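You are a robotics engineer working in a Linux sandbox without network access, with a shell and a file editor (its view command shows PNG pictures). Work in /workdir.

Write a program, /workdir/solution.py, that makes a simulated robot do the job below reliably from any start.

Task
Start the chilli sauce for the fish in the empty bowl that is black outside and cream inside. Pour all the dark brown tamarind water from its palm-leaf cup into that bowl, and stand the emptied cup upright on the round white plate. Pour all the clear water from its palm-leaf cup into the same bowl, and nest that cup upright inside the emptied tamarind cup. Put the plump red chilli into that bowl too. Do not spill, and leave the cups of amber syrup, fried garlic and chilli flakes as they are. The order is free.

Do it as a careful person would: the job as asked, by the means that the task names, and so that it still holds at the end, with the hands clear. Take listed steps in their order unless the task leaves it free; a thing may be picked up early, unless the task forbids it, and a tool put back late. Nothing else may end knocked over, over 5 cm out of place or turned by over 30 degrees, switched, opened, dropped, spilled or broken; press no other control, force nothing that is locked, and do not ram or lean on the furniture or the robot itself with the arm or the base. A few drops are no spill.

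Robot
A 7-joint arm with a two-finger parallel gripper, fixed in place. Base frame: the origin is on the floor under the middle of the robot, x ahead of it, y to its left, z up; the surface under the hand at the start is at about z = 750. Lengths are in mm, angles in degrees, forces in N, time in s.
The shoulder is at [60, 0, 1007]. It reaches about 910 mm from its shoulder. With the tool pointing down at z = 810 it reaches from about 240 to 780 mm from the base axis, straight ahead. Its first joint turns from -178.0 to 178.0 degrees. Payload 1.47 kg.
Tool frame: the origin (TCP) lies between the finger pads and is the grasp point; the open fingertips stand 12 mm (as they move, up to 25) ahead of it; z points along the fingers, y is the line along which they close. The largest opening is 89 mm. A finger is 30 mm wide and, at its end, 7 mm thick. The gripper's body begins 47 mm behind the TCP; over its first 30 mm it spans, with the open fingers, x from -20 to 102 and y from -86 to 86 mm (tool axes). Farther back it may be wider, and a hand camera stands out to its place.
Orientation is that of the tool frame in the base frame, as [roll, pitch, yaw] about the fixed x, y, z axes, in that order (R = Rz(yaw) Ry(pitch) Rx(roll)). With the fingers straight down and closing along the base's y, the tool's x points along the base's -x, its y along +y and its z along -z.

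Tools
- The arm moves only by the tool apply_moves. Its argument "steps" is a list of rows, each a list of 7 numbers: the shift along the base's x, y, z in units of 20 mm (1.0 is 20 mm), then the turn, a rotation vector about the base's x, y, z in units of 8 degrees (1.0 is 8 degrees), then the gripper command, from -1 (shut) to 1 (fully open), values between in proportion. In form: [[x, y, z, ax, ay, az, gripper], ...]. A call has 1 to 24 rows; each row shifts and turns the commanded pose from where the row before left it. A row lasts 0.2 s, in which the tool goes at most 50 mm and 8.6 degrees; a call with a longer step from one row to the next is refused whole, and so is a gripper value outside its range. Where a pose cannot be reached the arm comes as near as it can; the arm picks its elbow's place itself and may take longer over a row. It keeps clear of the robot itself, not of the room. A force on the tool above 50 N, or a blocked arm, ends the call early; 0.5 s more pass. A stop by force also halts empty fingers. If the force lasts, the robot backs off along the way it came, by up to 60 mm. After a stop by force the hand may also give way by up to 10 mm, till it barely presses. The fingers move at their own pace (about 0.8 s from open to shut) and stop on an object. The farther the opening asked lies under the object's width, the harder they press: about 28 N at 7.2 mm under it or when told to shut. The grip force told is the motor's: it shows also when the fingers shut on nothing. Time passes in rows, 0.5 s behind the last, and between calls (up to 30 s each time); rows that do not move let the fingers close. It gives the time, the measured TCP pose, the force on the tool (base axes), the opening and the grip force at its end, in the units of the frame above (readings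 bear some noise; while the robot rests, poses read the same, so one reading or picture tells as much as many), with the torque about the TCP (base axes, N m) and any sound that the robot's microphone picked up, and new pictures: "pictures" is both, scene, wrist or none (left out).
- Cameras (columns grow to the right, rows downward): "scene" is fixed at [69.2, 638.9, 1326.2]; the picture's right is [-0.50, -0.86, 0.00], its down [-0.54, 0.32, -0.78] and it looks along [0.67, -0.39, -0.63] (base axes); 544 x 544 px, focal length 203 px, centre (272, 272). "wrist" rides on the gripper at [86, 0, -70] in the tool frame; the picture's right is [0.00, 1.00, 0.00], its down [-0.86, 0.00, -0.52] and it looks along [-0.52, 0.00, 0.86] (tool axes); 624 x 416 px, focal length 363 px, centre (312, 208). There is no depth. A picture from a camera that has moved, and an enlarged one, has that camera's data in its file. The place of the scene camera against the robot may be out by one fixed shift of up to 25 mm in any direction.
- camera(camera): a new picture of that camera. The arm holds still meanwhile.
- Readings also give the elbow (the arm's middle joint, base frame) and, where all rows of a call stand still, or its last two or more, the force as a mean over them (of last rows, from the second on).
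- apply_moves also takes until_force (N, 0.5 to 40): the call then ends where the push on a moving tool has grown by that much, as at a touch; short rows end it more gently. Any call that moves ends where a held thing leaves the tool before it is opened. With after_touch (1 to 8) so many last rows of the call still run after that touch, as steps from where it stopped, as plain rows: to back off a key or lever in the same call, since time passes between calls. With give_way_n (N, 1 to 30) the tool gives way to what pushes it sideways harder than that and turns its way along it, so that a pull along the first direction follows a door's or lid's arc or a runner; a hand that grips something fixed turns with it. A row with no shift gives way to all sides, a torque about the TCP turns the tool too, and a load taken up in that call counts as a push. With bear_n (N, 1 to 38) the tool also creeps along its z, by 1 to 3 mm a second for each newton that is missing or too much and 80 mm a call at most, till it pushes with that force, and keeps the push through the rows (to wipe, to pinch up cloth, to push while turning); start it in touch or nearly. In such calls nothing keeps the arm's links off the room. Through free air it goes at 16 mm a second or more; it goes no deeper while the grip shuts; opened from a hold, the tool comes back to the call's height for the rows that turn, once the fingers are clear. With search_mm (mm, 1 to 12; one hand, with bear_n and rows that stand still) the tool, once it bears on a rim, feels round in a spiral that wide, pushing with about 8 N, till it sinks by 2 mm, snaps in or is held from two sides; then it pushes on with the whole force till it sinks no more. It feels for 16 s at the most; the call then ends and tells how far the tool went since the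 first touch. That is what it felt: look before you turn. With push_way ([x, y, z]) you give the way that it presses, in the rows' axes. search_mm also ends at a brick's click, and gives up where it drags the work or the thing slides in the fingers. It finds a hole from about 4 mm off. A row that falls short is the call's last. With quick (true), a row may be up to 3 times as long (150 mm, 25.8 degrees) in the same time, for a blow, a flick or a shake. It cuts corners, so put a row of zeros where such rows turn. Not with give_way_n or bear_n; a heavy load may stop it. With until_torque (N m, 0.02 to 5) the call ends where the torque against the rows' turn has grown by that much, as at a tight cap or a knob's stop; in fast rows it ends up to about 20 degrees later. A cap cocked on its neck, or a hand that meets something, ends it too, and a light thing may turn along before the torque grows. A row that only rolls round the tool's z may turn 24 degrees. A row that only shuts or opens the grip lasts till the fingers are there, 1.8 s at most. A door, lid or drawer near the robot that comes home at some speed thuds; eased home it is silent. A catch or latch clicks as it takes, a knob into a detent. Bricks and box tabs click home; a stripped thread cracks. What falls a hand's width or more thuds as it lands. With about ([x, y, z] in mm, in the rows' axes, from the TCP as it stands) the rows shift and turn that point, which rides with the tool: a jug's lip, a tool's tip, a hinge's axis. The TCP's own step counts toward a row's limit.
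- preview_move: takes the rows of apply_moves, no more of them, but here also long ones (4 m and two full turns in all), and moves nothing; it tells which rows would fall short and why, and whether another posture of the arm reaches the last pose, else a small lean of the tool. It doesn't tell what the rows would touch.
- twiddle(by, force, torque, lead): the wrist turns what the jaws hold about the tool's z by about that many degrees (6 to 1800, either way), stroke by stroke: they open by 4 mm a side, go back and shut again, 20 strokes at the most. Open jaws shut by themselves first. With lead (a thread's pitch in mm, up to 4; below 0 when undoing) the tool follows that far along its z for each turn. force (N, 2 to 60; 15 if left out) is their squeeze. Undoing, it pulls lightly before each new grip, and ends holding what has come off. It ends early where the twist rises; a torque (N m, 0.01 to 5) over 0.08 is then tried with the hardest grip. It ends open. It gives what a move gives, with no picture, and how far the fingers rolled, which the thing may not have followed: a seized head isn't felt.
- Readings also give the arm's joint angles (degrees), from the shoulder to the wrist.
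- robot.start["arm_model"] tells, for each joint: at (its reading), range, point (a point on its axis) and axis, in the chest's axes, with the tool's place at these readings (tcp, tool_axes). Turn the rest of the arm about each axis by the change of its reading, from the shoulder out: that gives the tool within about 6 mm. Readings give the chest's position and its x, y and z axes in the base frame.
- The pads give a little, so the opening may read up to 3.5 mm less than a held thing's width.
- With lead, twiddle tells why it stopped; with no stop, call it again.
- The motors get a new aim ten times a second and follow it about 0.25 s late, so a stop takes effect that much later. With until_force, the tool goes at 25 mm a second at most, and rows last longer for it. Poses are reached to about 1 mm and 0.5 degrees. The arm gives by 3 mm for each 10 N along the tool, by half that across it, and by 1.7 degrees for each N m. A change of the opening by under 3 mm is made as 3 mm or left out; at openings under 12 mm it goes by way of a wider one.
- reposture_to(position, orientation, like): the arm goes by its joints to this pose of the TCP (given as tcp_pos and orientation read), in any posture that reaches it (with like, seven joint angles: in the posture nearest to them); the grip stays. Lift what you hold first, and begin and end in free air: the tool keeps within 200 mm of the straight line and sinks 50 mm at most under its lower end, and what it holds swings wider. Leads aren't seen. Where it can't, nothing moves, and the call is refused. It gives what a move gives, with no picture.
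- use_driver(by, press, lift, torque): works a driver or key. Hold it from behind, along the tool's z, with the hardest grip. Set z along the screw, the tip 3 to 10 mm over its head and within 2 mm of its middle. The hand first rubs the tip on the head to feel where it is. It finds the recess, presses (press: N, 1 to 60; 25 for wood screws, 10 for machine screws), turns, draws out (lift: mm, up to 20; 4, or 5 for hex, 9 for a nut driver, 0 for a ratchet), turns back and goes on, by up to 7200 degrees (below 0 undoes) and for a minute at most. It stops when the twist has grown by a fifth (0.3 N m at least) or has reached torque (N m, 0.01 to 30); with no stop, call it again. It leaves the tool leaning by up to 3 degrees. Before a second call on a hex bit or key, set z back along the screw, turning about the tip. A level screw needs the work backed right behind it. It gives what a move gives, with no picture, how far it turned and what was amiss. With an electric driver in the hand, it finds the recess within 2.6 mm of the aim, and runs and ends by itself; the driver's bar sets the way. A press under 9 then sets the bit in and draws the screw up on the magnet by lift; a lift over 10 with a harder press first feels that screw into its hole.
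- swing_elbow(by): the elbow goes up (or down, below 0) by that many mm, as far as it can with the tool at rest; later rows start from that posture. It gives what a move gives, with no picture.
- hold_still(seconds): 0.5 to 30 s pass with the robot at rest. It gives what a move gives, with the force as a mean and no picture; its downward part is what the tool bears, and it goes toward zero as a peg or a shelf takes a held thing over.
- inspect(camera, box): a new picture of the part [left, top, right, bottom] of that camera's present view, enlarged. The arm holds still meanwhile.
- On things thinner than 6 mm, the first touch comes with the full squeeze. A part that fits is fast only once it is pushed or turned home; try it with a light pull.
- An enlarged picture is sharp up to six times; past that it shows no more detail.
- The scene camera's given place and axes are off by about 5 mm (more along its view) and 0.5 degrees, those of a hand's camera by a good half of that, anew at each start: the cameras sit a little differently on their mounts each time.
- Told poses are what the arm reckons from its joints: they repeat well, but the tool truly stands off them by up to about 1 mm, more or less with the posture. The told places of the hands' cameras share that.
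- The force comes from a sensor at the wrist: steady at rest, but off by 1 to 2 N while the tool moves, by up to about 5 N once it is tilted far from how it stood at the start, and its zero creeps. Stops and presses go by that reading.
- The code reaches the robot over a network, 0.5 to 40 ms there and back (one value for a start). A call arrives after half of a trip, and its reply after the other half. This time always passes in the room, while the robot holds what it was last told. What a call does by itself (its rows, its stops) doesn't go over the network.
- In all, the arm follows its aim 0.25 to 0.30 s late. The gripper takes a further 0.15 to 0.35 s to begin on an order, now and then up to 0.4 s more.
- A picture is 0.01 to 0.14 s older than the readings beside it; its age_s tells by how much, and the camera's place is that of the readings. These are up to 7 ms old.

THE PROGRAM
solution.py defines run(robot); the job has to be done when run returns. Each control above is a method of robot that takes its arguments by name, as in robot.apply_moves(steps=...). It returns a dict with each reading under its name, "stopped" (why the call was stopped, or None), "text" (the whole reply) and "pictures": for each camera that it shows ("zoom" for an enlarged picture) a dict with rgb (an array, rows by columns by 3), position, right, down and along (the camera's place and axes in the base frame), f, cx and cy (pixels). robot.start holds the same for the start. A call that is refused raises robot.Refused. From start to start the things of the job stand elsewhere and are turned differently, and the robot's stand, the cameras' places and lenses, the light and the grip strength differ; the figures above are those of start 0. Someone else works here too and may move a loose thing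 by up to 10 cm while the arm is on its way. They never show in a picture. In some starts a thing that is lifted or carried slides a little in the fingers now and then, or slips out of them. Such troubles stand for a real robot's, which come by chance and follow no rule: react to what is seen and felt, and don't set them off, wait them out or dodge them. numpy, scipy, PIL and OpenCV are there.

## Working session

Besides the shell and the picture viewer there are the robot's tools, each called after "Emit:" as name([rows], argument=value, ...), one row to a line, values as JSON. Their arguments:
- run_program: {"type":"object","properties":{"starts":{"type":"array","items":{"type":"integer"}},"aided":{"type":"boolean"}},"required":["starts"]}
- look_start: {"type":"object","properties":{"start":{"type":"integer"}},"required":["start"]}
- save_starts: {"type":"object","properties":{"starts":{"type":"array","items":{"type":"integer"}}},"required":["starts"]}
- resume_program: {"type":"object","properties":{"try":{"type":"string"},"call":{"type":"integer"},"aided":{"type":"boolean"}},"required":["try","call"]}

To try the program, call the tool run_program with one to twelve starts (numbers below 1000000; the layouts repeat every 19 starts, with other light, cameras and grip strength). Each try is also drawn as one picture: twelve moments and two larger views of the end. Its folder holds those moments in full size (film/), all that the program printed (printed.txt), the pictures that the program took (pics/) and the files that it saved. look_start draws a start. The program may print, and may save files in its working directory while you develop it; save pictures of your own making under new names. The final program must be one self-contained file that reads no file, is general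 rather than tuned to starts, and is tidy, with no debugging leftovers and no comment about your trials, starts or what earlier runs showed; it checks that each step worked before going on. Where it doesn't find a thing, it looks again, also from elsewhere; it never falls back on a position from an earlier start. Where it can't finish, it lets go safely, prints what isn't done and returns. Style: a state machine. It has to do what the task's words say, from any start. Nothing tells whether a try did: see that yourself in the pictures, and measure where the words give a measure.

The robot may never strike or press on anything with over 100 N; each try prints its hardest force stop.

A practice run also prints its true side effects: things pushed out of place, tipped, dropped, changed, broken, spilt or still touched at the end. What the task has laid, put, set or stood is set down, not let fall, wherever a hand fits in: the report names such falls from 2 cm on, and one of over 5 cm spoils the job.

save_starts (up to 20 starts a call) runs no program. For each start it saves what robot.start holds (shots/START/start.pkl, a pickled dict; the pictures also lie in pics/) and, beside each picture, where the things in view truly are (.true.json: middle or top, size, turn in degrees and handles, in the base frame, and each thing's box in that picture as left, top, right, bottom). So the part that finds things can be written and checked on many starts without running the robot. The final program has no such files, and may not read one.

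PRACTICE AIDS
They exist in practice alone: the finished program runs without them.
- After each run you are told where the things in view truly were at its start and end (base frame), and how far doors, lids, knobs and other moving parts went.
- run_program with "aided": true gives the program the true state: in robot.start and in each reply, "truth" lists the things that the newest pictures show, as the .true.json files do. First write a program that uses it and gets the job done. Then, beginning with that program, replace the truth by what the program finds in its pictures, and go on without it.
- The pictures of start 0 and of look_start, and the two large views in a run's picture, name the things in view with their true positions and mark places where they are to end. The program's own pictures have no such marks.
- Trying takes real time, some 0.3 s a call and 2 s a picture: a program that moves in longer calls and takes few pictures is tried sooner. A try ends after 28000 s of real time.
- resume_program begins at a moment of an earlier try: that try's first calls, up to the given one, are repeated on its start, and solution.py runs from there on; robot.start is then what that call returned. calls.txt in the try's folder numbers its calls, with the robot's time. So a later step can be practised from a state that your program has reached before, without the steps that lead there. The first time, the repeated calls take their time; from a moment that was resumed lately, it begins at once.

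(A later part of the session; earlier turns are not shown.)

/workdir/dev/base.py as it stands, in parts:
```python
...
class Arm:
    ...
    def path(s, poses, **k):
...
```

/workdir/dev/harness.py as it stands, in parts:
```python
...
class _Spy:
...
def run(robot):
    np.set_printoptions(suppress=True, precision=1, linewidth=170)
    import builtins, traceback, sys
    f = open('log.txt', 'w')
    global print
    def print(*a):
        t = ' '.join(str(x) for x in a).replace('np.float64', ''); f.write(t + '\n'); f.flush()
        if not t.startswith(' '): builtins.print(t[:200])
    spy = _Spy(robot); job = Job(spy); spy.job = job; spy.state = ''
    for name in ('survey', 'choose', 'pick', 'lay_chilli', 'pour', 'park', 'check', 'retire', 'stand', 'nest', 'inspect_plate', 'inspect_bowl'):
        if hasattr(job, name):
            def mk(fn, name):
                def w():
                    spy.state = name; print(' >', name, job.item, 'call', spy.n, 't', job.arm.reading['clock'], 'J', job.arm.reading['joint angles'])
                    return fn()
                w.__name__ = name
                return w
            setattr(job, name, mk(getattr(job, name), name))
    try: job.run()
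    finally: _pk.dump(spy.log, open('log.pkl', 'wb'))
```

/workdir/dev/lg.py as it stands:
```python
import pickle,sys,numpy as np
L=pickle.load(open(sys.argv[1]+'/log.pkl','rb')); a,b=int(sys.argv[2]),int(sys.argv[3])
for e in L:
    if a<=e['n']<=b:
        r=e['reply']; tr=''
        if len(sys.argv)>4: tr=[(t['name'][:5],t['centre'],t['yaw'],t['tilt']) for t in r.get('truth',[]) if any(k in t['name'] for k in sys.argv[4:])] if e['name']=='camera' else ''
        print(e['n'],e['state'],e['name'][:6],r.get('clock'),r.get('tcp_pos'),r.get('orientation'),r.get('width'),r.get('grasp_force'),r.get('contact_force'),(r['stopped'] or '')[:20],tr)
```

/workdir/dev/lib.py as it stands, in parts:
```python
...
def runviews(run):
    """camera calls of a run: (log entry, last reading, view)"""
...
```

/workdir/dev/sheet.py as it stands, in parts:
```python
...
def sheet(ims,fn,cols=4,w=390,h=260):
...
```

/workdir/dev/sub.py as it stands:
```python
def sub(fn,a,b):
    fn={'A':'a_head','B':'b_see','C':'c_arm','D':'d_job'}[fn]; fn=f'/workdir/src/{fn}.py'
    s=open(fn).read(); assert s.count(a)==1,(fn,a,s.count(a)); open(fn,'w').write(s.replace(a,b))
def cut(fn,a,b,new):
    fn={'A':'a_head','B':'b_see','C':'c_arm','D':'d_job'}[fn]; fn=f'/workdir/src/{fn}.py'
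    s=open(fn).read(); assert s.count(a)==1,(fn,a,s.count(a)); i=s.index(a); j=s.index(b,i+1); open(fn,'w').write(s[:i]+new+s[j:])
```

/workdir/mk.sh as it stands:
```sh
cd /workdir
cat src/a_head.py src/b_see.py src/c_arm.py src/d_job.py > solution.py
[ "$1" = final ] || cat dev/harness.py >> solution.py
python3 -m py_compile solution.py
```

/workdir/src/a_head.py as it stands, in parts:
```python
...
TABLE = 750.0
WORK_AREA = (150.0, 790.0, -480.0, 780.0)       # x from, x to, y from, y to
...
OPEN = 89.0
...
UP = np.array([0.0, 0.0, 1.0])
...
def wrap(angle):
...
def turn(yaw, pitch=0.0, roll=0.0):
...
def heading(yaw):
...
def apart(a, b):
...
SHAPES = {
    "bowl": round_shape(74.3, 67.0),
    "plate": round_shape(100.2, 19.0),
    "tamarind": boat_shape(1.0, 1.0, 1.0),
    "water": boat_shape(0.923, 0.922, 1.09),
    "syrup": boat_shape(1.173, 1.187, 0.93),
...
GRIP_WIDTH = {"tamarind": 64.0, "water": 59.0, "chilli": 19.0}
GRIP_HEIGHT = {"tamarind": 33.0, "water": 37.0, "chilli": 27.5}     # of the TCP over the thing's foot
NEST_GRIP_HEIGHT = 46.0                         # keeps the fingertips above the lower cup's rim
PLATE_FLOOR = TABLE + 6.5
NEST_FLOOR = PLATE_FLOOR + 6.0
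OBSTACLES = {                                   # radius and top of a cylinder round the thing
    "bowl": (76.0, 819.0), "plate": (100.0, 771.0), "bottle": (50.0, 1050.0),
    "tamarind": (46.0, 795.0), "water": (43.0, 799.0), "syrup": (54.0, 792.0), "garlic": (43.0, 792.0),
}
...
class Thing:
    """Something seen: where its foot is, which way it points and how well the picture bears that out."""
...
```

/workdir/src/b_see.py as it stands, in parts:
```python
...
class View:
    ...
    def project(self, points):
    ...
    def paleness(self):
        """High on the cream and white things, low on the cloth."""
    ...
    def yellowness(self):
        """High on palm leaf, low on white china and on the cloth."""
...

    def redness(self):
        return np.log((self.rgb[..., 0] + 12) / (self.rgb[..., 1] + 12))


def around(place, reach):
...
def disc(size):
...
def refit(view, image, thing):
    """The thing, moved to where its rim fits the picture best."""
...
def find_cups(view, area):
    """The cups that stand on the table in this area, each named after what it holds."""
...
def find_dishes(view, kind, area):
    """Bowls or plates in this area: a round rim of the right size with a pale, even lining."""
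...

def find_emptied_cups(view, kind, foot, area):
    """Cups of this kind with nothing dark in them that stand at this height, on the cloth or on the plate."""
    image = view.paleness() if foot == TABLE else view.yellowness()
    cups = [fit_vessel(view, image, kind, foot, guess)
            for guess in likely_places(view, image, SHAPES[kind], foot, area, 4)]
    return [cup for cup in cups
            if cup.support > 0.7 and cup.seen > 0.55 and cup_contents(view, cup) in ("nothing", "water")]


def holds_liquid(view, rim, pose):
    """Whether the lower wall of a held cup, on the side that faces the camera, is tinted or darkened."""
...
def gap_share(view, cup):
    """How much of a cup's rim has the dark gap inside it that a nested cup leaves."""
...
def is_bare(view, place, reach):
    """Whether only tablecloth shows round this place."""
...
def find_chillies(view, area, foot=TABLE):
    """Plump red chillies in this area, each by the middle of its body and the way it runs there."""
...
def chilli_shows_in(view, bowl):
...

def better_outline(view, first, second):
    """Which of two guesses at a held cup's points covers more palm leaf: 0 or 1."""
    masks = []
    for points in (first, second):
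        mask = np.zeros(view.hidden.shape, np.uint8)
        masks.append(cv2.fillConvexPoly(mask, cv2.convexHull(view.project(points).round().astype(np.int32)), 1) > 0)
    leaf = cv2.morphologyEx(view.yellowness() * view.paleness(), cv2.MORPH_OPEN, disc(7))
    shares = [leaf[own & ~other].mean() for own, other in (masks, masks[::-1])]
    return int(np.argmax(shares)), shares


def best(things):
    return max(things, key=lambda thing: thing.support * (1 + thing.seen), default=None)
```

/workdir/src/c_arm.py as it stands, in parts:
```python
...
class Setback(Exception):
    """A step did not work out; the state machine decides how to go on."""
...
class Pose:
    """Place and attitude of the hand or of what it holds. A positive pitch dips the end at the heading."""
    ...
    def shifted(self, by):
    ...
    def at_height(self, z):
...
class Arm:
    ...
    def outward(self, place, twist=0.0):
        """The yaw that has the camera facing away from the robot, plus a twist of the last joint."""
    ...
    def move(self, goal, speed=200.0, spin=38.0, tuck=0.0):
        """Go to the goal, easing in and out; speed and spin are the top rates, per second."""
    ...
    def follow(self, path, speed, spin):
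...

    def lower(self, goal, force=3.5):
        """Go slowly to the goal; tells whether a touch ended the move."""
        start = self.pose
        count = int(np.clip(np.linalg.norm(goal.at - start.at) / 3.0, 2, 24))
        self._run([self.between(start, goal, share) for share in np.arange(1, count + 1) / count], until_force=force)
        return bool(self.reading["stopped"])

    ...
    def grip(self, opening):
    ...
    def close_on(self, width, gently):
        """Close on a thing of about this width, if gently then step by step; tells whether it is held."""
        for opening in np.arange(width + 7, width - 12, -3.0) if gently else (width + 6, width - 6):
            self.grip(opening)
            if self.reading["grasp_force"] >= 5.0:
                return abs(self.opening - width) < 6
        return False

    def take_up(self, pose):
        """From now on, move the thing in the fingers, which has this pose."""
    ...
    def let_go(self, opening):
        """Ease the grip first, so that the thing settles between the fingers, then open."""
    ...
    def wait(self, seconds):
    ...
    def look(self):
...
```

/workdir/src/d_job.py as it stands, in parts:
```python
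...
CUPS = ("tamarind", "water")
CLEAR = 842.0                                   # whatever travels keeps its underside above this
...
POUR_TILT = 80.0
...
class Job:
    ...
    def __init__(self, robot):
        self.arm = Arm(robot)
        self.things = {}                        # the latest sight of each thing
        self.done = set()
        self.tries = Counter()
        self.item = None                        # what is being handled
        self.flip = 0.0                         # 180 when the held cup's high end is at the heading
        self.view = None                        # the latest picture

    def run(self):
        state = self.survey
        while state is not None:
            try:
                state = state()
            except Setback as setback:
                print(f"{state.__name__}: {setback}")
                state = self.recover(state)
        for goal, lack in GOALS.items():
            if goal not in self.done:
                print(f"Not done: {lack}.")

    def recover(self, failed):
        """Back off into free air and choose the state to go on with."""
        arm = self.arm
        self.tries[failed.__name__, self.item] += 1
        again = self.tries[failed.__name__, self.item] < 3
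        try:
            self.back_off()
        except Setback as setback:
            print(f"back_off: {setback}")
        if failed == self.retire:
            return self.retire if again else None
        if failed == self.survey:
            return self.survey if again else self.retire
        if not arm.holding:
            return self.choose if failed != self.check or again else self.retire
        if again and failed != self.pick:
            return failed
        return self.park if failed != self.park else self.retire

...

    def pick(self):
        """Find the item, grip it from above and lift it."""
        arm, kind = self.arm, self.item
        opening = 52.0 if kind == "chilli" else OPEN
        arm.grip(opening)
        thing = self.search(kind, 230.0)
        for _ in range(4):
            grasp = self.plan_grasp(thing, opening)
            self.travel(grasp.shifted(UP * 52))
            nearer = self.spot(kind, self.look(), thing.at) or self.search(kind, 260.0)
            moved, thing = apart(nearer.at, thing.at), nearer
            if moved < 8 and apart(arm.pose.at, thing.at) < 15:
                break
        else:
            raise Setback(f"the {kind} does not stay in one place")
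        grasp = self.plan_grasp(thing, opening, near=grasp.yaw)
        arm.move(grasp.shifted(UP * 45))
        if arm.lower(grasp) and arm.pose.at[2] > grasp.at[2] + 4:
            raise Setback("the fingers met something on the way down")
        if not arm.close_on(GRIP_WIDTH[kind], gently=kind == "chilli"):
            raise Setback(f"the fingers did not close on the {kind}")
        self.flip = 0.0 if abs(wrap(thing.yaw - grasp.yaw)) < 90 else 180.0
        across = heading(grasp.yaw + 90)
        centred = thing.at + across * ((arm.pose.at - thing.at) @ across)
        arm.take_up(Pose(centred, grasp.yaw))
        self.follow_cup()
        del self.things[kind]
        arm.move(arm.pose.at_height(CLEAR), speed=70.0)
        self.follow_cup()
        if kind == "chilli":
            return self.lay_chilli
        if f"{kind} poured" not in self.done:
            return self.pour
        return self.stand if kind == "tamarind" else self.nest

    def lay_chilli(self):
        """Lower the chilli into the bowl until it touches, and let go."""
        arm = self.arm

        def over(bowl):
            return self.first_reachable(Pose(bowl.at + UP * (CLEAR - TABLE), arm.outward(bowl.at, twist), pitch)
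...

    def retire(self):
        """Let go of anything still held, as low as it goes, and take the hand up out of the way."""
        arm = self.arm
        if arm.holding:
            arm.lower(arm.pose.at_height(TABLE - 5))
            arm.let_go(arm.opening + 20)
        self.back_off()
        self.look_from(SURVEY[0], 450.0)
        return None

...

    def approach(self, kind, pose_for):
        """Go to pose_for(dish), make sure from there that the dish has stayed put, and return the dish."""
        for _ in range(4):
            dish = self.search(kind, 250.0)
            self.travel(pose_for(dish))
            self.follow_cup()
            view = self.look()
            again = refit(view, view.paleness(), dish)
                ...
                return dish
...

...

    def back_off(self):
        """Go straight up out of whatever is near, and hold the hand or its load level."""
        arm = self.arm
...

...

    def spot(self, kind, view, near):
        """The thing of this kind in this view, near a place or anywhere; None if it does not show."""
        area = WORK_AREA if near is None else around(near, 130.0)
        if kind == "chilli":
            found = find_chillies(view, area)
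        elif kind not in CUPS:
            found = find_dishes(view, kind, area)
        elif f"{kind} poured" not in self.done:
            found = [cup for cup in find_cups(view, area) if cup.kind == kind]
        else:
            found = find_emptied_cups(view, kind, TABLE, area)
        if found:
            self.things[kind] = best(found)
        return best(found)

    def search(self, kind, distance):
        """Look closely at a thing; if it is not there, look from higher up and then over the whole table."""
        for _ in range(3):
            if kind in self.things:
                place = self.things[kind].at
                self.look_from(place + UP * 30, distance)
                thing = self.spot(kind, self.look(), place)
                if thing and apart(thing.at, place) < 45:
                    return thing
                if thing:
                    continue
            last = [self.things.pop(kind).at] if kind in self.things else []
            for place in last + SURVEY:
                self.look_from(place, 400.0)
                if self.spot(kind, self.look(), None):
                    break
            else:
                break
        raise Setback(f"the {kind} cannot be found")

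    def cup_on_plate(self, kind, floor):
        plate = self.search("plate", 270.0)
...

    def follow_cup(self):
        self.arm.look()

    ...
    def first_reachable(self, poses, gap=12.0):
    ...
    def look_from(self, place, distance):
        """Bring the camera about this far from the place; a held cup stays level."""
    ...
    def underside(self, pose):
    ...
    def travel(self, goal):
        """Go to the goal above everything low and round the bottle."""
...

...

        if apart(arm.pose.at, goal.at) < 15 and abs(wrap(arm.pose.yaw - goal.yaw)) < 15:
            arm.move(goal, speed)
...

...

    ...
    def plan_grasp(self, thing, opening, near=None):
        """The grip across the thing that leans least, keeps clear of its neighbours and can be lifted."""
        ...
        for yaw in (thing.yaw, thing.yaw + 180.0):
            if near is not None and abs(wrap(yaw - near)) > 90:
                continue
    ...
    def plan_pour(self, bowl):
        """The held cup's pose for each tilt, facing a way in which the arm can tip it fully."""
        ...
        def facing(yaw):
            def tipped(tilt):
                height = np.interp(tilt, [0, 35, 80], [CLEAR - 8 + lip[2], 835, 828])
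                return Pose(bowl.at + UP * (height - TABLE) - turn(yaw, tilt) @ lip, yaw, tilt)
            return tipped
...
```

```bash
cd /workdir; python3 - <<'E'
exec(open('dev/sub.py').read())
cut('B','def better_outline','def best','''def fits_better(view, first, second):
    """Whether the first of two guesses at a held cup's points covers more palm leaf than the second."""
    masks = []
    for points in (first, second):
        hull = cv2.convexHull(view.project(points).round().astype(np.int32))
        masks.append(cv2.fillConvexPoly(np.zeros_like(view.hidden), hull, 1) > 0)
    leaf = cv2.morphologyEx(view.yellowness() * view.paleness(), cv2.MORPH_OPEN, disc(7))
    return bool(leaf[masks[0] & ~masks[1]].mean() > leaf[masks[1] & ~masks[0]].mean())


''')
sub('B','''def find_emptied_cups(view, kind, foot, area):
    """Cups of this kind with nothing dark in them that stand at this height, on the cloth or on the plate."""
    image = view.paleness() if foot == TABLE else view.yellowness()
''','''def find_emptied_cups(view, kind, foot, area):
    """Cups of this kind with nothing dark in them that stand at this height, on the cloth or on the plate."""
    image = view.contrast(foot)
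''')
sub('B','''    def redness(self):''','''    def contrast(self, foot):
        """The image in which a vessel with its foot at this height stands out."""
        return self.paleness() if foot == TABLE else self.yellowness()

    def redness(self):''')
sub('A','{"tamarind": 33.0, "water": 37.0, "chilli": 27.5} ','{"tamarind": 29.0, "water": 30.0, "chilli": 27.5} ')
sub('C','(width + 6, width - 6)','(width + 6, width - 14)')
cut('D','    def pick(self):','    def retire(self):','''    def pick(self):
        """Find the item, grip it from above and lift it."""
        arm, kind = self.arm, self.item
        opening = 52.0 if kind == "chilli" else OPEN
        arm.grip(opening)
        thing, grasp, height = self.search(kind, 230.0), None, 55.0
        for _ in range(8):
            grasp = self.plan_grasp(thing, opening, near=grasp)
            self.travel(grasp.shifted(UP * height))
            nearer = self.spot(kind, self.look(), thing.at) if height > 40 else self.sight_again(thing, 4.0)
            if nearer and height < 40:
                break
            height = 36.0 if nearer and apart(nearer.at, thing.at) < 8 else 55.0
            thing = nearer or self.search(kind, 260.0)
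        else:
            raise Setback(f"the {kind} does not stay in one place")
        if arm.lower(grasp, step=4.0) and arm.pose.at[2] > grasp.at[2] + 4:
            raise Setback("the fingers met something on the way down")
        if not arm.close_on(GRIP_WIDTH[kind], gently=kind == "chilli"):
            raise Setback(f"the fingers did not close on the {kind}")
        self.flip = 0.0 if abs(wrap(thing.yaw - grasp.yaw)) < 90 else 180.0
        self.grip_width, self.roll = arm.opening, 0.0
        across = heading(grasp.yaw + 90)
        arm.take_up(Pose(thing.at + across * ((arm.pose.at - thing.at) @ across), grasp.yaw))
        self.follow_cup()
        del self.things[kind]
        arm.move(arm.pose.at_height(CLEAR), speed=70.0)
        if kind == "chilli":
            return self.lay_chilli
        if f"{kind} poured" not in self.done:
            return self.pour
        return self.stand if kind == "tamarind" else self.nest

    def lay_chilli(self):
        """Lower the chilli into the bowl until it touches, and let go."""
        arm = self.arm

        def stages(bowl):
            over = self.first_reachable(Pose(bowl.at + UP * (CLEAR - TABLE), arm.outward(bowl.at, twist), pitch)
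                                        for pitch in (0, -6, -12) for twist in (0, 30, -30))
            return over.shifted(UP * 15), over.shifted(UP * -12)

        self.approach("bowl", stages)
        arm.lower(arm.pose.at_height(TABLE + 8), force=2.5)
        arm.let_go(40.0)
        arm.move(arm.pose.at_height(CLEAR + 40))
        self.inspect_bowl()
        return self.choose

    def pour(self):
        """Tip the cup over its end, with the lip above the middle of the bowl, until it is empty."""
        arm, kind = self.arm, self.item

        def stages(bowl):
            level = self.plan_pour(bowl)(0.0)
            return level.shifted(heading(level.yaw) * 30 + UP * 15), level

        tipped = self.plan_pour(self.approach("bowl", stages))
        arm.follow(lambda share: tipped(POUR_TILT * share), speed=60.0, spin=11.0)
        arm.wait(1.5)
        self.follow_cup()
        arm.follow(lambda share: tipped(POUR_TILT * (1 - share)), speed=120.0, spin=25.0)
        self.level_cup()
        if holds_liquid(arm.look(), self.held_rim, arm.pose):
            raise Setback(f"the {kind} cup is not empty yet")
        self.done.add(f"{kind} poured")
        return self.stand if kind == "tamarind" else self.park

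    def stand(self):
        """Stand the emptied tamarind cup in the middle of the plate."""
        arm = self.arm

        def stages(plate):
            seat = self.first_reachable(Pose(plate.at, arm.outward(plate.at, twist))
                                        for twist in (90, -90, 60, -60, 30, -30, 0))
            return seat.at_height(PLATE_FLOOR + 60), seat.at_height(PLATE_FLOOR + 25)

        self.approach("plate", stages)
        self.set_down(PLATE_FLOOR)
        self.inspect_plate()
        return self.choose

    def park(self):
        """Set the held thing down on bare cloth near the plate, to be picked up afresh."""
        arm = self.arm
        places = [np.array([x, y, TABLE]) for x in range(330, 581, 25) for y in range(-200, 451, 25)]
        goal = self.things["plate"].at if "plate" in self.things else arm.pose.at

        def merit(place):
            gaps = [apart(place, thing.at) - OBSTACLES[kind][0] for kind, thing in self.things.items() if kind in OBSTACLES]
            return min(gaps + [85.0]) - 0.1 * apart(place, goal)

        for _ in range(4):
            place = max(places, key=merit)
            self.look_from(place, 300.0)
            view = self.look()
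            free = [spot for spot in places if apart(spot, place) < 80 and is_bare(view, spot, 65.0)]
            if free:
                place = max(free, key=merit)
                self.travel(self.first_reachable(Pose(place + UP * 25, arm.outward(place, twist))
                                                 for twist in (0, 45, -45, 90, -90)))
                self.level_cup()
                self.set_down(TABLE)
                return self.choose
            places = [spot for spot in places if apart(spot, place) > 80]
        raise Setback("there is no free place on the table")

    def nest(self):
        """Set the emptied water cup into the tamarind cup, pointing the same way."""
        def stages(lower):
            seat = self.first_reachable(Pose(lower.at, lower.yaw + self.flip + more) for more in (0, 180))
            return seat.at_height(NEST_FLOOR + 75), seat.at_height(NEST_FLOOR + 45)

        if "tamarind placed" not in self.done:
            return self.park
        self.approach("tamarind", stages)
        if abs(self.roll) > 12:
            return self.park
        self.set_down(NEST_FLOOR)
        self.inspect_plate()
        return self.choose

    def check(self):
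        """A last look at the bowl and the plate; whatever has come undone is taken up again."""
        before = set(self.done)
        self.inspect_bowl()
        self.inspect_plate()
        return self.choose if before - self.done else self.retire

''')
cut('D','    def approach(self','    def back_off','''    def approach(self, kind, stages):
        """Carry the load through stages(vessel), making sure at each that the vessel stays put; returns it."""
        vessel = self.things.get(kind) or self.search(kind, 250.0)
        for _ in range(4):
            sight = vessel
            for stage, slack in enumerate((8.0, 4.0) if SHAPES[kind].round else (4.0, 4.0)):
                self.level_cup()
                self.travel(stages(vessel)[stage])
                sight = self.sight_again(sight, slack)
                if sight is None:
                    break
            else:
                self.level_cup()
                return vessel
            vessel = self.search(kind, 250.0)
        raise Setback(f"the {kind} does not stay in one place")

    def level_cup(self):
        """Allow for a held cup having rolled between the fingers, which narrows their opening."""
        arm = self.arm
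        if self.item not in CUPS:
            return
        size = float(np.degrees(np.arccos(min(arm.opening / self.grip_width, 1.0))))
        if abs(size - abs(self.roll)) < 10:
            return
        pose = arm.pose
        guesses = []
        for roll in (size, -size):
            rolled = replace(pose, roll=pose.roll + roll - self.roll)
            guesses.append(rolled.shifted(pose.points(UP * 30) - rolled.points(UP * 30)))
        first = fits_better(arm.look(), *map(self.held_points, guesses))
        self.roll = size if first else -size
        print('level', self.roll)
        arm.take_up(guesses[0 if first else 1])
        arm.move(pose, speed=60.0, spin=20.0)

    def set_down(self, floor):
        """Lower the held thing until it stands on this floor, let go and lift the hand off."""
        arm = self.arm
        self.follow_cup()
        touched = arm.lower(arm.pose.at_height(floor - 5), force=2.5)
        print('  set', touched, arm.pose.at[2] - floor, arm.reading['contact_force'])
        if arm.pose.at[2] > floor + 18:
            raise Setback("something is in the way of the load")
        self.follow_cup()
        self.things[self.item] = Thing(self.item, arm.pose.at_height(floor).at, arm.pose.yaw + self.flip)
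        arm.let_go(arm.opening + 20)
        self.follow_cup()
        arm.move(arm.pose.shifted(UP * 60), speed=120.0)
        arm.grip(OPEN)

''')
cut('D','    def spot(self','    def search','''    def spot(self, kind, view, near):
        """The thing of this kind in this view, near a place or anywhere; None if it does not show."""
        area = WORK_AREA if near is None else around(near, 130.0)
        if kind == "chilli":
            found = find_chillies(view, area)
        elif kind not in CUPS:
            found = find_dishes(view, kind, area)
        elif f"{kind} poured" not in self.done:
            found = [cup for cup in find_cups(view, area) if cup.kind == kind]
        else:
            found = find_emptied_cups(view, kind, PLATE_FLOOR, area) + find_emptied_cups(view, kind, TABLE, area)
            found = [cup for cup in found if (cup.at[2] > TABLE) == self.on_plate(cup.at)]
        if found:
            self.things[kind] = best(found)
        return best(found)

    def on_plate(self, place):
        return "plate" in self.things and apart(place, self.things["plate"].at) < 80

    def sight_again(self, thing, slack):
        """The thing as a new picture shows it, if it is still within slack of its place."""
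        view = self.look()
        if thing.kind == "chilli":
            again = best(find_chillies(view, around(thing.at, 30.0)))
        else:
            again = refit(view, view.contrast(thing.at[2]), thing)
        print('  again', again, again and apart(again.at, thing.at))
        if again and again.support > 0.65 and again.seen > 0.12 and apart(again.at, thing.at) < slack:
            return again
        print('gone', thing.kind)
        return None

''')
cut('D','    def cup_on_plate','    def follow_cup','''    def inspect_bowl(self):
        bowl = self.search("bowl", 240.0)
        self.note("chilli placed", chilli_shows_in(self.view, bowl))

    def inspect_plate(self):
        plate = self.search("plate", 270.0)
        cup = best(find_emptied_cups(self.view, "tamarind", PLATE_FLOOR, around(plate.at, 50.0)))
        print('  on plate', cup, cup and gap_share(self.view, cup))
        self.note("tamarind placed", cup is not None)
        self.note("water placed", cup is not None and gap_share(self.view, cup) > 0.2)
        if cup:
            self.things["tamarind"] = cup

    def note(self, goal, holds):
        (self.done.add if holds else self.done.discard)(goal)

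''')
sub('D','''            if near is not None and abs(wrap(yaw - near)) > 90:''','''            if near is not None and abs(wrap(yaw - near.yaw)) > 90:''')
sub('D','''        self.view = None ''','''        self.grip_width = OPEN                  # the opening when the held cup was gripped
        self.roll = 0.0                         # how far it has rolled since
        self.view = None ''')
sub('D','''                return Pose(bowl.at + UP * (height - TABLE) - turn(yaw, tilt) @ lip, yaw, tilt)''','''                ahead = heading(yaw) * np.interp(tilt, [0, 20], [22, 0])
                return Pose(bowl.at + ahead + UP * (height - TABLE) - turn(yaw, tilt) @ lip, yaw, tilt)''')
sub('D','''        if apart(arm.pose.at, goal.at) < 15 and''','''        if apart(arm.pose.at, goal.at) < 15 + 20 * (self.underside(goal) > CLEAR - 20) and''')
sub('C','''    def lower(self, goal, force=3.5):''','''    def lower(self, goal, force=3.5, step=3.0):''')
sub('C','''(goal.at - start.at) / 3.0, 2, 24))''','''(goal.at - start.at) / step, 2, 24))''')
sub('D','''        again = self.tries[failed.__name__, self.item] < 3
''','''        again = self.tries[failed.__name__, self.item] < 3
        if isinstance(setback, Dropped):
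            self.things[self.item] = Thing(self.item, arm.pose.at_height(TABLE).at)
''')
sub('D','def recover(self, failed):','def recover(self, failed, setback):')
sub('D','self.recover(state)','self.recover(state, setback)')
sub('D','''        except Setback as setback:
            print(f"back_off: {setback}")''','''        except Setback as trouble:
            print(f"back_off: {trouble}")''')
s=open('dev/harness.py').read().replace(", 'inspect_plate', 'inspect_bowl'",""); open('dev/harness.py','w').write(s)
E
sh mk.sh
```

```text
(no output)
```

Emit:
run_program(starts=[3,5,9,11,13,14,15,16,17,18], aided=true)

```text
start 3: the program ran to its end; ended at 222 s after 143 calls; force stops 0; side effects: none; picture: runs/012_start3/film.png
truly, at the start (base frame, mm): tamarind cup middle [633.0, 312.0, 772.0], turned -104.0 degrees; cereal bowl middle [421.0, 3.0, 784.0], turned -6.0 degrees; side plate middle [335.0, 519.0, 760.0], turned -149.0 degrees; water cup middle [501.0, 268.0, 774.0], turned 2.0 degrees; plump red chilli middle [326.0, -169.0, 759.0], turned 68.0 degrees
truly, at the end (base frame, mm): tamarind cup middle [337.0, 519.0, 778.0], turned -27.0 degrees; cereal bowl middle [421.0, 3.0, 784.0], turned -6.0 degrees; side plate middle [335.0, 519.0, 760.0], turned -149.0 degrees; water cup middle [337.0, 519.0, 786.0], turned -27.0 degrees; plump red chilli middle [418.0, 3.0, 771.0], turned 176.0 degrees; palm syrup cup middle [662.0, 4.0, 770.0], turned -110.0 degrees; cap middle [637.0, 571.0, 1034.0], turned -90.0 degrees
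level -11.595272659061232

start 5: the program ran to its end; ended at 216 s after 141 calls; force stops 0; side effects: none; picture: runs/012_start5/film.png
truly, at the start (base frame, mm): tamarind cup middle [621.0, 347.0, 772.0], turned -72.0 degrees; cereal bowl middle [424.0, 76.0, 784.0], turned -5.0 degrees; side plate middle [383.0, 495.0, 760.0], turned -116.0 degrees; water cup middle [615.0, 221.0, 774.0], turned -169.0 degrees; plump red chilli middle [278.0, 29.0, 759.0], turned 169.0 degrees; cap middle [637.0, 621.0, 1034.0], turned -90.0 degrees; fish sauce bottle middle [637.0, 621.0, 895.0], turned -90.0 degrees
truly, at the end (base frame, mm): tamarind cup middle [387.0, 497.0, 778.0], turned -30.0 degrees; cereal bowl middle [424.0, 76.0, 784.0], turned -5.0 degrees; side plate middle [383.0, 495.0, 760.0], turned -116.0 degrees; water cup middle [386.0, 497.0, 786.0], turned -30.0 degrees; plump red chilli middle [420.0, 76.0, 771.0], turned -174.0 degrees; palm syrup cup middle [662.0, 54.0, 770.0], turned -110.0 degrees
level 14.718109294028961

start 9: the program ran to its end; ended at 211 s after 139 calls; force stops 0; side effects: water cup tipped; picture: runs/012_start9/film.png
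truly, at the start (base frame, mm): tamarind cup middle [655.0, 228.0, 772.0], turned -20.0 degrees; cereal bowl middle [473.0, -12.0, 784.0], turned -148.0 degrees; side plate middle [382.0, 294.0, 760.0], turned -132.0 degrees; water cup middle [630.0, 112.0, 774.0], turned -104.0 degrees; plump red chilli middle [420.0, -189.0, 759.0], turned -58.0 degrees
truly, at the end (base frame, mm): tamarind cup middle [384.0, 294.0, 778.0], turned 133.0 degrees; cereal bowl middle [473.0, -12.0, 784.0], turned -148.0 degrees; side plate middle [382.0, 294.0, 760.0], turned -132.0 degrees; water cup middle [384.0, 292.0, 795.0], turned 141.0 degrees; plump red chilli middle [476.0, -12.0, 771.0], turned 3.0 degrees; cap middle [687.0, 521.0, 1034.0], turned -90.0 degrees; garlic cup middle [676.0, 370.0, 770.0], turned 28.0 degrees; palm syrup cup middle [712.0, -46.0, 770.0], turned -110.0 degrees

start 11: the program ran to its end; ended at 219 s after 145 calls; force stops 0; side effects: none; picture: runs/012_start11/film.png
truly, at the start (base frame, mm): tamarind cup middle [622.0, 344.0, 772.0], turned -124.0 degrees; cereal bowl middle [345.0, 179.0, 784.0], turned -176.0 degrees; side plate middle [473.0, 538.0, 760.0], turned 92.0 degrees; water cup middle [597.0, 61.0, 774.0], turned 86.0 degrees; plump red chilli middle [346.0, -114.0, 759.0], turned 15.0 degrees
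truly, at the end (base frame, mm): tamarind cup middle [474.0, 544.0, 778.0], turned 140.0 degrees; cereal bowl middle [345.0, 179.0, 784.0], turned -176.0 degrees; side plate middle [473.0, 538.0, 760.0], turned 92.0 degrees; water cup middle [475.0, 543.0, 786.0], turned 142.0 degrees; plump red chilli middle [348.0, 179.0, 772.0], turned 36.0 degrees; palm syrup cup middle [712.0, 54.0, 770.0], turned -110.0 degrees
level 10.149746740304792
level 26.672910800608882

start 13: the program ran to its end; ended at 227 s after 151 calls; force stops 0; side effects: none; picture: runs/012_start13/film.png
truly, at the start (base frame, mm): tamarind cup middle [512.0, 340.0, 772.0], turned -90.0 degrees; cereal bowl middle [433.0, 134.0, 784.0], turned -91.0 degrees; side plate middle [306.0, 334.0, 760.0], turned 86.0 degrees; water cup middle [549.0, -58.0, 774.0], turned -105.0 degrees; plump red chilli middle [392.0, -138.0, 759.0], turned 166.0 degrees
truly, at the end (base frame, mm): tamarind cup middle [305.0, 335.0, 778.0], turned -32.0 degrees; cereal bowl middle [433.0, 134.0, 784.0], turned -91.0 degrees; side plate middle [306.0, 334.0, 760.0], turned 86.0 degrees; water cup middle [304.0, 335.0, 786.0], turned -31.0 degrees; plump red chilli middle [430.0, 132.0, 772.0], turned -160.0 degrees; cap middle [637.0, 521.0, 1034.0], turned -90.0 degrees; garlic cup middle [626.0, 370.0, 770.0], turned 28.0 degrees; palm syrup cup middle [662.0, -46.0, 770.0], turned -110.0 degrees; small banana leaf middle [772.0, 255.0, 771.0], its own corners [[715.0, 347.0, 775.0], [714.0, 170.0, 774.0], [828.0, 165.0, 770.0], [838.0, 341.0, 770.0]], 100% lying open

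start 14: the program ran to its end; ended at 223 s after 145 calls; force stops 0; side effects: none; picture: runs/012_start14/film.png
truly, at the start (base frame, mm): tamarind cup middle [597.0, 355.0, 772.0], turned 175.0 degrees; cereal bowl middle [378.0, 112.0, 784.0], turned -16.0 degrees; side plate middle [376.0, 445.0, 760.0], turned -143.0 degrees; water cup middle [573.0, 226.0, 774.0], turned -66.0 degrees; plump red chilli middle [590.0, -156.0, 759.0], turned 123.0 degrees
truly, at the end (base frame, mm): tamarind cup middle [378.0, 442.0, 778.0], turned -36.0 degrees; cereal bowl middle [378.0, 112.0, 784.0], turned -16.0 degrees; side plate middle [376.0, 445.0, 760.0], turned -143.0 degrees; water cup middle [377.0, 443.0, 786.0], turned -36.0 degrees; plump red chilli middle [375.0, 111.0, 772.0], turned -164.0 degrees; palm syrup cup middle [662.0, 54.0, 770.0], turned -110.0 degrees

start 15: the program ran to its end; ended at 213 s after 138 calls; force stops 0; side effects: none; picture: runs/012_start15/film.png
truly, at the start (base frame, mm): tamarind cup middle [633.0, 312.0, 772.0], turned -104.0 degrees; cereal bowl middle [479.0, 3.0, 784.0], turned 106.0 degrees; side plate middle [311.0, 399.0, 760.0], turned 117.0 degrees; water cup middle [496.0, 272.0, 774.0], turned -84.0 degrees; plump red chilli middle [314.0, -289.0, 759.0], turned -107.0 degrees
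truly, at the end (base frame, mm): tamarind cup middle [315.0, 399.0, 778.0], turned -31.0 degrees; cereal bowl middle [479.0, 3.0, 784.0], turned 106.0 degrees; side plate middle [311.0, 399.0, 760.0], turned 117.0 degrees; water cup middle [315.0, 399.0, 786.0], turned -31.0 degrees; plump red chilli middle [482.0, -1.0, 772.0], turned 4.0 degrees; palm syrup cup middle [662.0, 4.0, 770.0], turned -110.0 degrees; cap middle [637.0, 571.0, 1034.0], turned -90.0 degrees

start 16: the program ran to its end; ended at 211 s after 139 calls; force stops 0; side effects: none; picture: runs/012_start16/film.png
truly, at the start (base frame, mm): tamarind cup middle [459.0, 210.0, 772.0], turned -173.0 degrees; cereal bowl middle [449.0, 13.0, 784.0], turned 94.0 degrees; side plate middle [492.0, 531.0, 760.0], turned 98.0 degrees; water cup middle [608.0, 141.0, 774.0], turned -175.0 degrees; plump red chilli middle [554.0, -182.0, 759.0], turned -130.0 degrees
truly, at the end (base frame, mm): tamarind cup middle [489.0, 535.0, 778.0], turned -38.0 degrees; cereal bowl middle [448.0, 14.0, 784.0], turned 95.0 degrees; side plate middle [492.0, 531.0, 760.0], turned 98.0 degrees; water cup middle [489.0, 536.0, 786.0], turned -37.0 degrees; plump red chilli middle [446.0, 13.0, 772.0], turned 177.0 degrees; cap middle [687.0, 521.0, 1034.0], turned -90.0 degrees; garlic cup middle [676.0, 370.0, 770.0], turned 28.0 degrees; palm syrup cup middle [712.0, -46.0, 770.0], turned -110.0 degrees

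start 17: the program ran to its end; ended at 225 s after 143 calls; force stops 0; side effects: none; picture: runs/012_start17/film.png
truly, at the start (base frame, mm): tamarind cup middle [575.0, 254.0, 772.0], turned -170.0 degrees; cereal bowl middle [441.0, -83.0, 784.0], turned 102.0 degrees; side plate middle [396.0, 482.0, 760.0], turned -112.0 degrees; water cup middle [621.0, 146.0, 774.0], turned 172.0 degrees; plump red chilli middle [278.0, -183.0, 759.0], turned -49.0 degrees
truly, at the end (base frame, mm): tamarind cup middle [394.0, 483.0, 778.0], turned -36.0 degrees; cereal bowl middle [441.0, -83.0, 784.0], turned 102.0 degrees; side plate middle [396.0, 482.0, 760.0], turned -112.0 degrees; water cup middle [393.0, 482.0, 786.0], turned -37.0 degrees; plump red chilli middle [444.0, -83.0, 771.0], turned -7.0 degrees; garlic cup middle [626.0, 370.0, 770.0], turned 28.0 degrees; palm syrup cup middle [662.0, -46.0, 770.0], turned -110.0 degrees; small banana leaf middle [772.0, 255.0, 771.0], its own corners [[715.0, 347.0, 775.0], [714.0, 170.0, 774.0], [828.0, 165.0, 770.0], [838.0, 341.0, 770.0]], 100% lying open
level -10.028957706807642

start 18: the program ran to its end; ended at 217 s after 139 calls; force stops 0; side effects: none; picture: runs/012_start18/film.png
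truly, at the start (base frame, mm): tamarind cup middle [501.0, 391.0, 772.0], turned 87.0 degrees; cereal bowl middle [366.0, 140.0, 784.0], turned -21.0 degrees; side plate middle [317.0, 390.0, 760.0], turned -117.0 degrees; water cup middle [593.0, 201.0, 774.0], turned -35.0 degrees; plump red chilli middle [393.0, -260.0, 759.0], turned -113.0 degrees
truly, at the end (base frame, mm): tamarind cup middle [316.0, 393.0, 778.0], turned 147.0 degrees; cereal bowl middle [366.0, 140.0, 784.0], turned -21.0 degrees; side plate middle [317.0, 390.0, 760.0], turned -117.0 degrees; water cup middle [317.0, 393.0, 786.0], turned 147.0 degrees; plump red chilli middle [369.0, 140.0, 772.0], turned 31.0 degrees; palm syrup cup middle [662.0, 54.0, 770.0], turned -110.0 degrees
```

```bash
cd /workdir; python3 dev/dist.py runs/012_*; python3 dev/lg.py runs/012_start9 116 135 'water cup' 'tamarind' | cut -c1-190 | sed 's/None //g'; tail -9 runs/012_start9/log.txt | cut -c1-200
python3 - <<'E'
exec(open('dev/lib.py').read())
sys.path.insert(0,'dev'); from sheet import sheet
ims=[]
for e,l,mk in runviews('runs/012_start9'):
    if e['state']=='nest': ims.append((' %d'%e['n'],cv2.imread(mk().file)[60:,100:520]))
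sheet(ims,'/tmp/a.png',cols=3,w=420,h=356)
E
```

```text
runs/012_start11
  slide 25 lay_chilli plump [-1.  1. -1.] tilt 4 w 19.7
  slide 56 pour tamar [-1.  0. -2.] tilt 9 w 62.9
  slide 58 pour tamar [-0.  1. -1.] tilt 1 w 62.9
  slide 62 stand tamar [-1.  0.  1.] tilt 25 w 57.1
  slide 66 stand tamar [-0. -0. -1.] tilt 9 w 57.1
  slide 105 park water [-1.  1. -2.] tilt 7 w 58.5
  slide 127 nest water [ 0.  0. -3.] tilt 4 w 58.8
runs/012_start13
  moved 120..122 pick water cu [481. 401. 774.] -> [454. 348. 774.] yaw -136.0->-137.0 tilt 0
runs/012_start14
  moved 11..14 pick plump re [ 590. -156.  759.] -> [ 632. -122.  759.] yaw 123.0->112.0 tilt 0
  slide 103 park water [-1. -0. -2.] tilt 5 w 58.4
runs/012_start15
runs/012_start16
  slide 60 stand tamar [ 1.  1. -2.] tilt 5 w 63.6
runs/012_start17
  slide 48 pour tamar [ 0. -1. -0.] tilt 5 w 63.5
  slide 54 pour tamar [-0. -0. -1.] tilt 0 w 63.5
  slide 56 pour tamar [ 0. -0.  1.] tilt 5 w 63.5
  slide 87 pour water [-0. -0. -2.] tilt 8 w 58.0
  slide 91 pour water [1. 1. 0.] tilt 2 w 58.0
  slide 125 nest water [-0. -1. -3.] tilt 5 w 58.9
runs/012_start18
runs/012_start3
  slide 25 lay_chilli plump [ 0. -0.  1.] tilt 8 w 19.6
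  slide 48 pour tamar [ 1.  1. -0.] tilt 5 w 63.6
  slide 54 pour tamar [-0.  0. -1.] tilt -0 w 63.6
  slide 56 pour tamar [-1.  0.  1.] tilt 5 w 63.6
  slide 98 park water [-1. -1. -4.] tilt 11 w 57.6
  slide 103 park water [ 0.  0. -0.] tilt 1 w 57.6
runs/012_start5
  slide 48 pour tamar [-0.  1. -0.] tilt 5 w 63.6
  slide 54 pour tamar [-0. -0. -0.] tilt -0 w 63.6
  slide 56 pour tamar [ 1. -1.  0.] tilt 6 w 63.6
  slide 59 stand tamar [ 0.  1. -1.] tilt 13 w 61.9
  slide 63 stand tamar [0. 0. 0.] tilt 2 w 61.9
runs/012_start9
  slide 56 pour tamar [-0. -1. -2.] tilt 5 w 63.6
  slide 121 nest water [-0.  0. -2.] tilt 5 w 58.9
116 pick apply_ 179.6 [554.5, 227.8, 795.8] [179.8, 0.1, 24.5] 64.8 0.0 [-0.3, 0.3, 0.1]  
117 pick apply_ 181.0 [554.6, 227.8, 796.1] [179.8, 0.1, 24.5] 59.2 27.7 [-0.4, 0.4, 0.1]  
118 pick camera  [('tamar', [383.0, 294.0, 778.0], 133.0, 0), ('water', [555.0, 227.0, 774.0], -156.0, 0)]
119 pick apply_ 183.6 [554.4, 227.7, 888.2] [179.8, 0.0, 24.5] 59.2 27.5 [-0.1, 0.3, -0.2]  
120 nest apply_ 186.7 [383.7, 294.7, 883.9] [179.8, -0.1, -46.7] 58.9 28.1 [0.2, 0.3, -0.3]  
121 nest camera  [('tamar', [383.0, 294.0, 778.0], 133.0, 0), ('water', [383.0, 294.0, 864.0], 132.0, 5)]
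122 nest apply_ 188.3 [384.4, 294.0, 853.5] [179.9, 0.3, -47.2] 58.9 27.9 [-0.3, 0.3, 0.0]  
123 nest camera  [('tamar', [383.0, 294.0, 778.0], 133.0, 0), ('water', [384.0, 294.0, 833.0], 132.0, 4)]
124 nest camera  [('tamar', [383.0, 294.0, 778.0], 133.0, 0), ('water', [384.0, 294.0, 833.0], 132.0, 4)]
125 nest apply_ 192.3 [384.6, 293.5, 806.9] [179.9, 0.3, -47.2] 58.9 27.8 [-0.4, -0.2, 0.6] stopped in row 16: t 
126 nest camera  [('tamar', [383.0, 294.0, 778.0], 132.0, 0), ('water', [384.0, 294.0, 787.0], 132.0, 4)]
127 nest apply_ 193.5 [384.6, 293.5, 806.9] [179.9, 0.3, -47.2] 62.4 0.0 [-0.3, 0.2, -0.1]  
128 nest apply_ 194.7 [384.6, 293.5, 806.9] [179.9, 0.3, -47.2] 78.4 0.1 [-0.2, 0.2, 0.0]  
129 nest camera  [('tamar', [384.0, 294.0, 778.0], 133.0, 0), ('water', [384.0, 292.0, 795.0], 141.0, 43)]
130 nest apply_ 196.4 [384.5, 293.5, 866.9] [179.9, 0.3, -47.2] 78.4 0.1 [-0.2, 0.0, -0.1]  
131 nest apply_ 197.6 [384.5, 293.5, 866.8] [179.9, 0.3, -47.2] 88.4 0.1 [-0.1, 0.2, -0.1]  
132 nest apply_ 201.2 [370.5, 284.4, 956.8] [179.8, -14.2, 42.3] 88.4 0.0 [-0.1, 0.0, 0.0]  
133 nest camera  [('tamar', [384.0, 294.0, 778.0], 133.0, 0), ('water', [384.0, 292.0, 795.0], 141.0, 43)]
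134 check apply_ 204.1 [460.2, -10.8, 927.8] [-179.7, -10.9, -1.5] 88.4 0.1 [-0.1, 0.2, -0.1]  
135 check camera  [('tamar', [384.0, 294.0, 778.0], 133.0, 0), ('water', [384.0, 292.0, 795.0], 141.0, 43)]
 > nest water call 119 t 183.6 J [50.7, 21.0, -29.0, 106.1, 11.8, 56.0, -7.9]
  again Thing(kind='tamarind', at=array([384.1, 294.8, 756.5]), yaw=(131.77255664334825), support=0.9687600378681029, seen=0.5555555555555556) 0.36241003346288575
  again Thing(kind='tamarind', at=array([383.8, 294.9, 756.5]), yaw=(132.59517432372445), support=0.9576144442077978, seen=0.4583333333333333) 0.3624204110095403
  set True -1.6996303743623002 [-0.4, -0.2, 0.6]
  on plate Thing(kind='tamarind', at=array([385. , 294.3, 756.5]), yaw=(133.80808991492938), support=0.8815968336254311, seen=1.0) 0.5138888888888888
 > choose water call 133 t 201.2 J [80.2, -22.4, -35.8, 141.0, -19.8, 44.7, 15.3]
 > check water call 133 t 201.2 J [80.2, -22.4, -35.8, 141.0, -19.8, 44.7, 15.3]
  on plate Thing(kind='tamarind', at=array([385. , 294.1, 756.5]), yaw=(133.8210019442401), support=0.8765681902492697, seen=1.0) 0.5138888888888888
 > retire water call 137 t 206.9 J [81.1, -22.1, -36.5, 140.5, -19.6, 45.2, 14.8]/workdir/dev/dist.py:11: RuntimeWarning: invalid value encountered in arccos
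  d=R.T@(c-l['tcp_pos']); rel=t['tilt']-np.degrees(np.arccos(-R[2,2])); ax=R@e['hold'][1].T; rel=t['tilt']-np.degrees(np.arccos(min(1,ax[2,2])))
```

View /tmp/a.png

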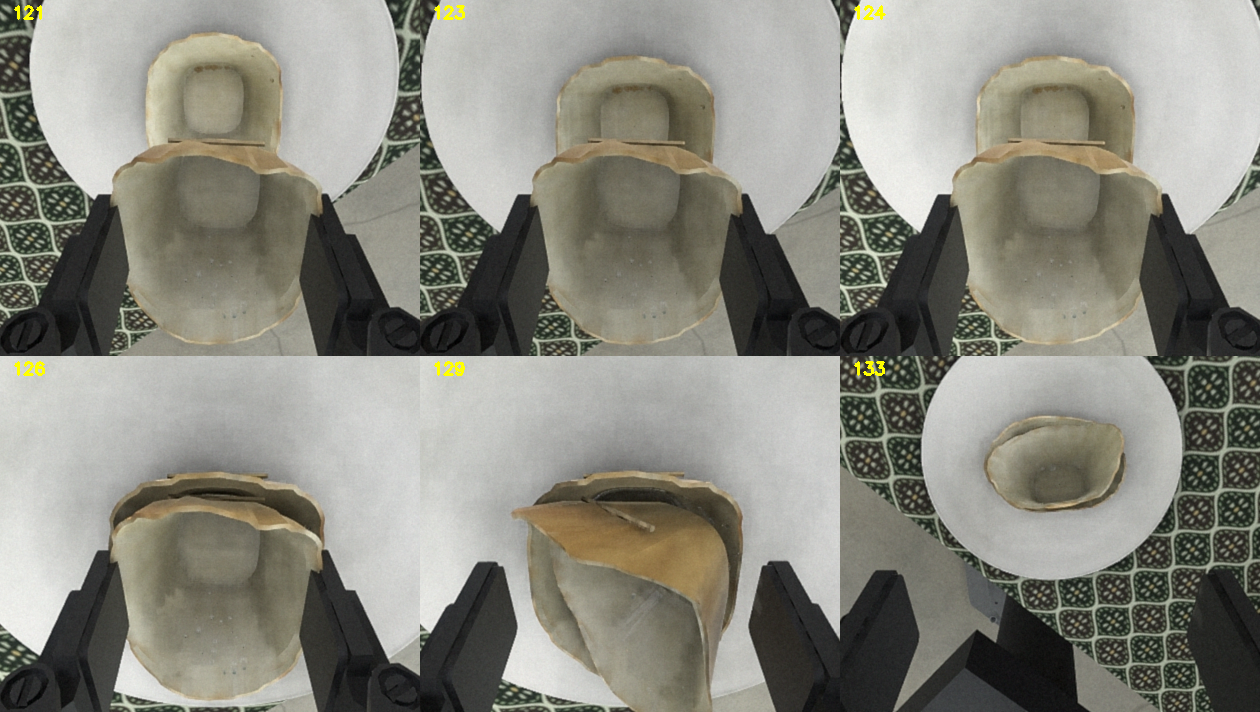

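```bash
cd /workdir; cat > dev/probe.py <<'E'
import sys
body=sys.stdin.read()
open('/workdir/solution.py','w').write('''import numpy as np
g = lambda w: 2*w/89-1
def run(robot):
    def show(r, tag=''):
        print(tag, r['tcp_pos'][2], r['width'], r['grasp_force'], r['contact_force'], [(t['name'][:3], t['centre'], t['yaw'], t['tilt']) for t in r.get('truth', []) if t['name'] in ('tamarind cup','water cup')]); return r
    def mv(rows, **k): return show(robot.apply_moves(steps=rows, pictures='wrist', **k))
'''+''.join('    '+l+'\n' for l in body.split('\n')))
E
python3 dev/probe.py <<'E'
for w in (62.4,65.5,69,72,78.4): mv([[0,0,0,0,0,0,g(w)]])
E
```

```text
(no output)
```

Emit:
resume_program(try="012_start9", call=126, aided=true)

```text
start 9: the program ran to its end; ended at 199 s after 5 calls; force stops 0; side effects: water cup tipped; picture: runs/013_start9/film.png
truly, at the start (base frame, mm): tamarind cup middle [655.0, 228.0, 772.0], turned -20.0 degrees; cereal bowl middle [473.0, -12.0, 784.0], turned -148.0 degrees; side plate middle [382.0, 294.0, 760.0], turned -132.0 degrees; water cup middle [630.0, 112.0, 774.0], turned -104.0 degrees; plump red chilli middle [420.0, -189.0, 759.0], turned -58.0 degrees
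truly, at the end (base frame, mm): tamarind cup middle [384.0, 294.0, 778.0], turned 133.0 degrees; cereal bowl middle [473.0, -12.0, 784.0], turned -148.0 degrees; side plate middle [382.0, 294.0, 760.0], turned -132.0 degrees; water cup middle [384.0, 292.0, 795.0], turned 141.0 degrees; garlic cup middle [676.0, 370.0, 770.0], turned 28.0 degrees; fish sauce bottle middle [687.0, 521.0, 895.0], turned -90.0 degrees; small banana leaf middle [822.0, 255.0, 771.0], its own corners [[765.0, 347.0, 775.0], [764.0, 170.0, 774.0], [878.0, 165.0, 770.0], [888.0, 341.0, 770.0]], 100% lying open; cap middle [687.0, 521.0, 1034.0], turned -90.0 degrees
 806.7 62.4 0.0 [-0.2, 0.1, -0.4] [('tam', [384.0, 294.0, 778.0], 133.0, 0), ('wat', [384.0, 292.0, 795.0], 141.0, 43)]
 806.7 65.6 0.1 [-0.3, 0.2, -0.2] [('tam', [384.0, 294.0, 778.0], 133.0, 0), ('wat', [384.0, 292.0, 795.0], 141.0, 43)]
 806.7 68.4 0.2 [-0.2, 0.1, -0.1] [('tam', [384.0, 294.0, 778.0], 133.0, 0), ('wat', [384.0, 292.0, 795.0], 141.0, 43)]
 806.7 71.6 0.1 [-0.4, 0.2, -0.1] [('tam', [384.0, 294.0, 778.0], 133.0, 0), ('wat', [384.0, 292.0, 795.0], 141.0, 43)]
 806.7 78.4 0.0 [-0.4, 0.1, -0.1] [('tam', [384.0, 294.0, 778.0], 133.0, 0), ('wat', [384.0, 292.0, 795.0], 141.0, 43)]
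```

```bash
cd /workdir; python3 dev/probe.py <<'E'
for w in (51,54.5,57.5,60.5,64): mv([[0,0,0,0,0,0,g(w)]])
E
```

```text
(no output)
```

Emit:
resume_program(try="012_start9", call=126, aided=true)

```text
start 9: the program ran to its end; ended at 199 s after 5 calls; force stops 0; side effects: water cup tipped; water cup is still touched; picture: runs/014_start9/film.png
truly, at the start (base frame, mm): tamarind cup middle [655.0, 228.0, 772.0], turned -20.0 degrees; cereal bowl middle [473.0, -12.0, 784.0], turned -148.0 degrees; side plate middle [382.0, 294.0, 760.0], turned -132.0 degrees; water cup middle [630.0, 112.0, 774.0], turned -104.0 degrees; plump red chilli middle [420.0, -189.0, 759.0], turned -58.0 degrees
truly, at the end (base frame, mm): tamarind cup middle [379.0, 296.0, 778.0], turned 134.0 degrees; cereal bowl middle [473.0, -12.0, 784.0], turned -148.0 degrees; side plate middle [382.0, 294.0, 760.0], turned -132.0 degrees; water cup middle [373.0, 297.0, 806.0], turned 135.0 degrees; garlic cup middle [676.0, 370.0, 770.0], turned 28.0 degrees; fish sauce bottle middle [687.0, 521.0, 895.0], turned -90.0 degrees; small banana leaf middle [822.0, 255.0, 771.0], its own corners [[765.0, 347.0, 775.0], [764.0, 170.0, 774.0], [878.0, 165.0, 770.0], [888.0, 341.0, 770.0]], 100% lying open; cap middle [687.0, 521.0, 1034.0], turned -90.0 degrees
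 806.7 58.9 28.0 [-0.4, 0.3, 0.5] [('tam', [383.0, 294.0, 778.0], 132.0, 0), ('wat', [384.0, 294.0, 787.0], 132.0, 4)]
 806.7 58.9 17.1 [-0.2, 0.1, -0.1] [('tam', [383.0, 294.0, 778.0], 132.0, 0), ('wat', [384.0, 294.0, 787.0], 132.0, 4)]
 806.7 58.0 1.1 [-0.1, 0.0, -0.1] [('tam', [379.0, 296.0, 778.0], 135.0, 0), ('wat', [380.0, 297.0, 788.0], 133.0, 11)]
 806.7 61.2 0.1 [-0.3, 0.5, -0.1] [('tam', [379.0, 297.0, 778.0], 134.0, 1), ('wat', [373.0, 297.0, 806.0], 135.0, 87)]
 806.7 64.0 0.0 [-0.3, 0.1, -0.1] [('tam', [379.0, 296.0, 778.0], 134.0, 0), ('wat', [373.0, 297.0, 806.0], 135.0, 86)]
```

```bash
cd /workdir; python3 dev/probe.py <<'E'
mv([[0,0,0.075,0,0,0,g(45)]])
for w in (62.4,78): mv([[0,0,0,0,0,0,g(w)]])
E
```

```text
(no output)
```

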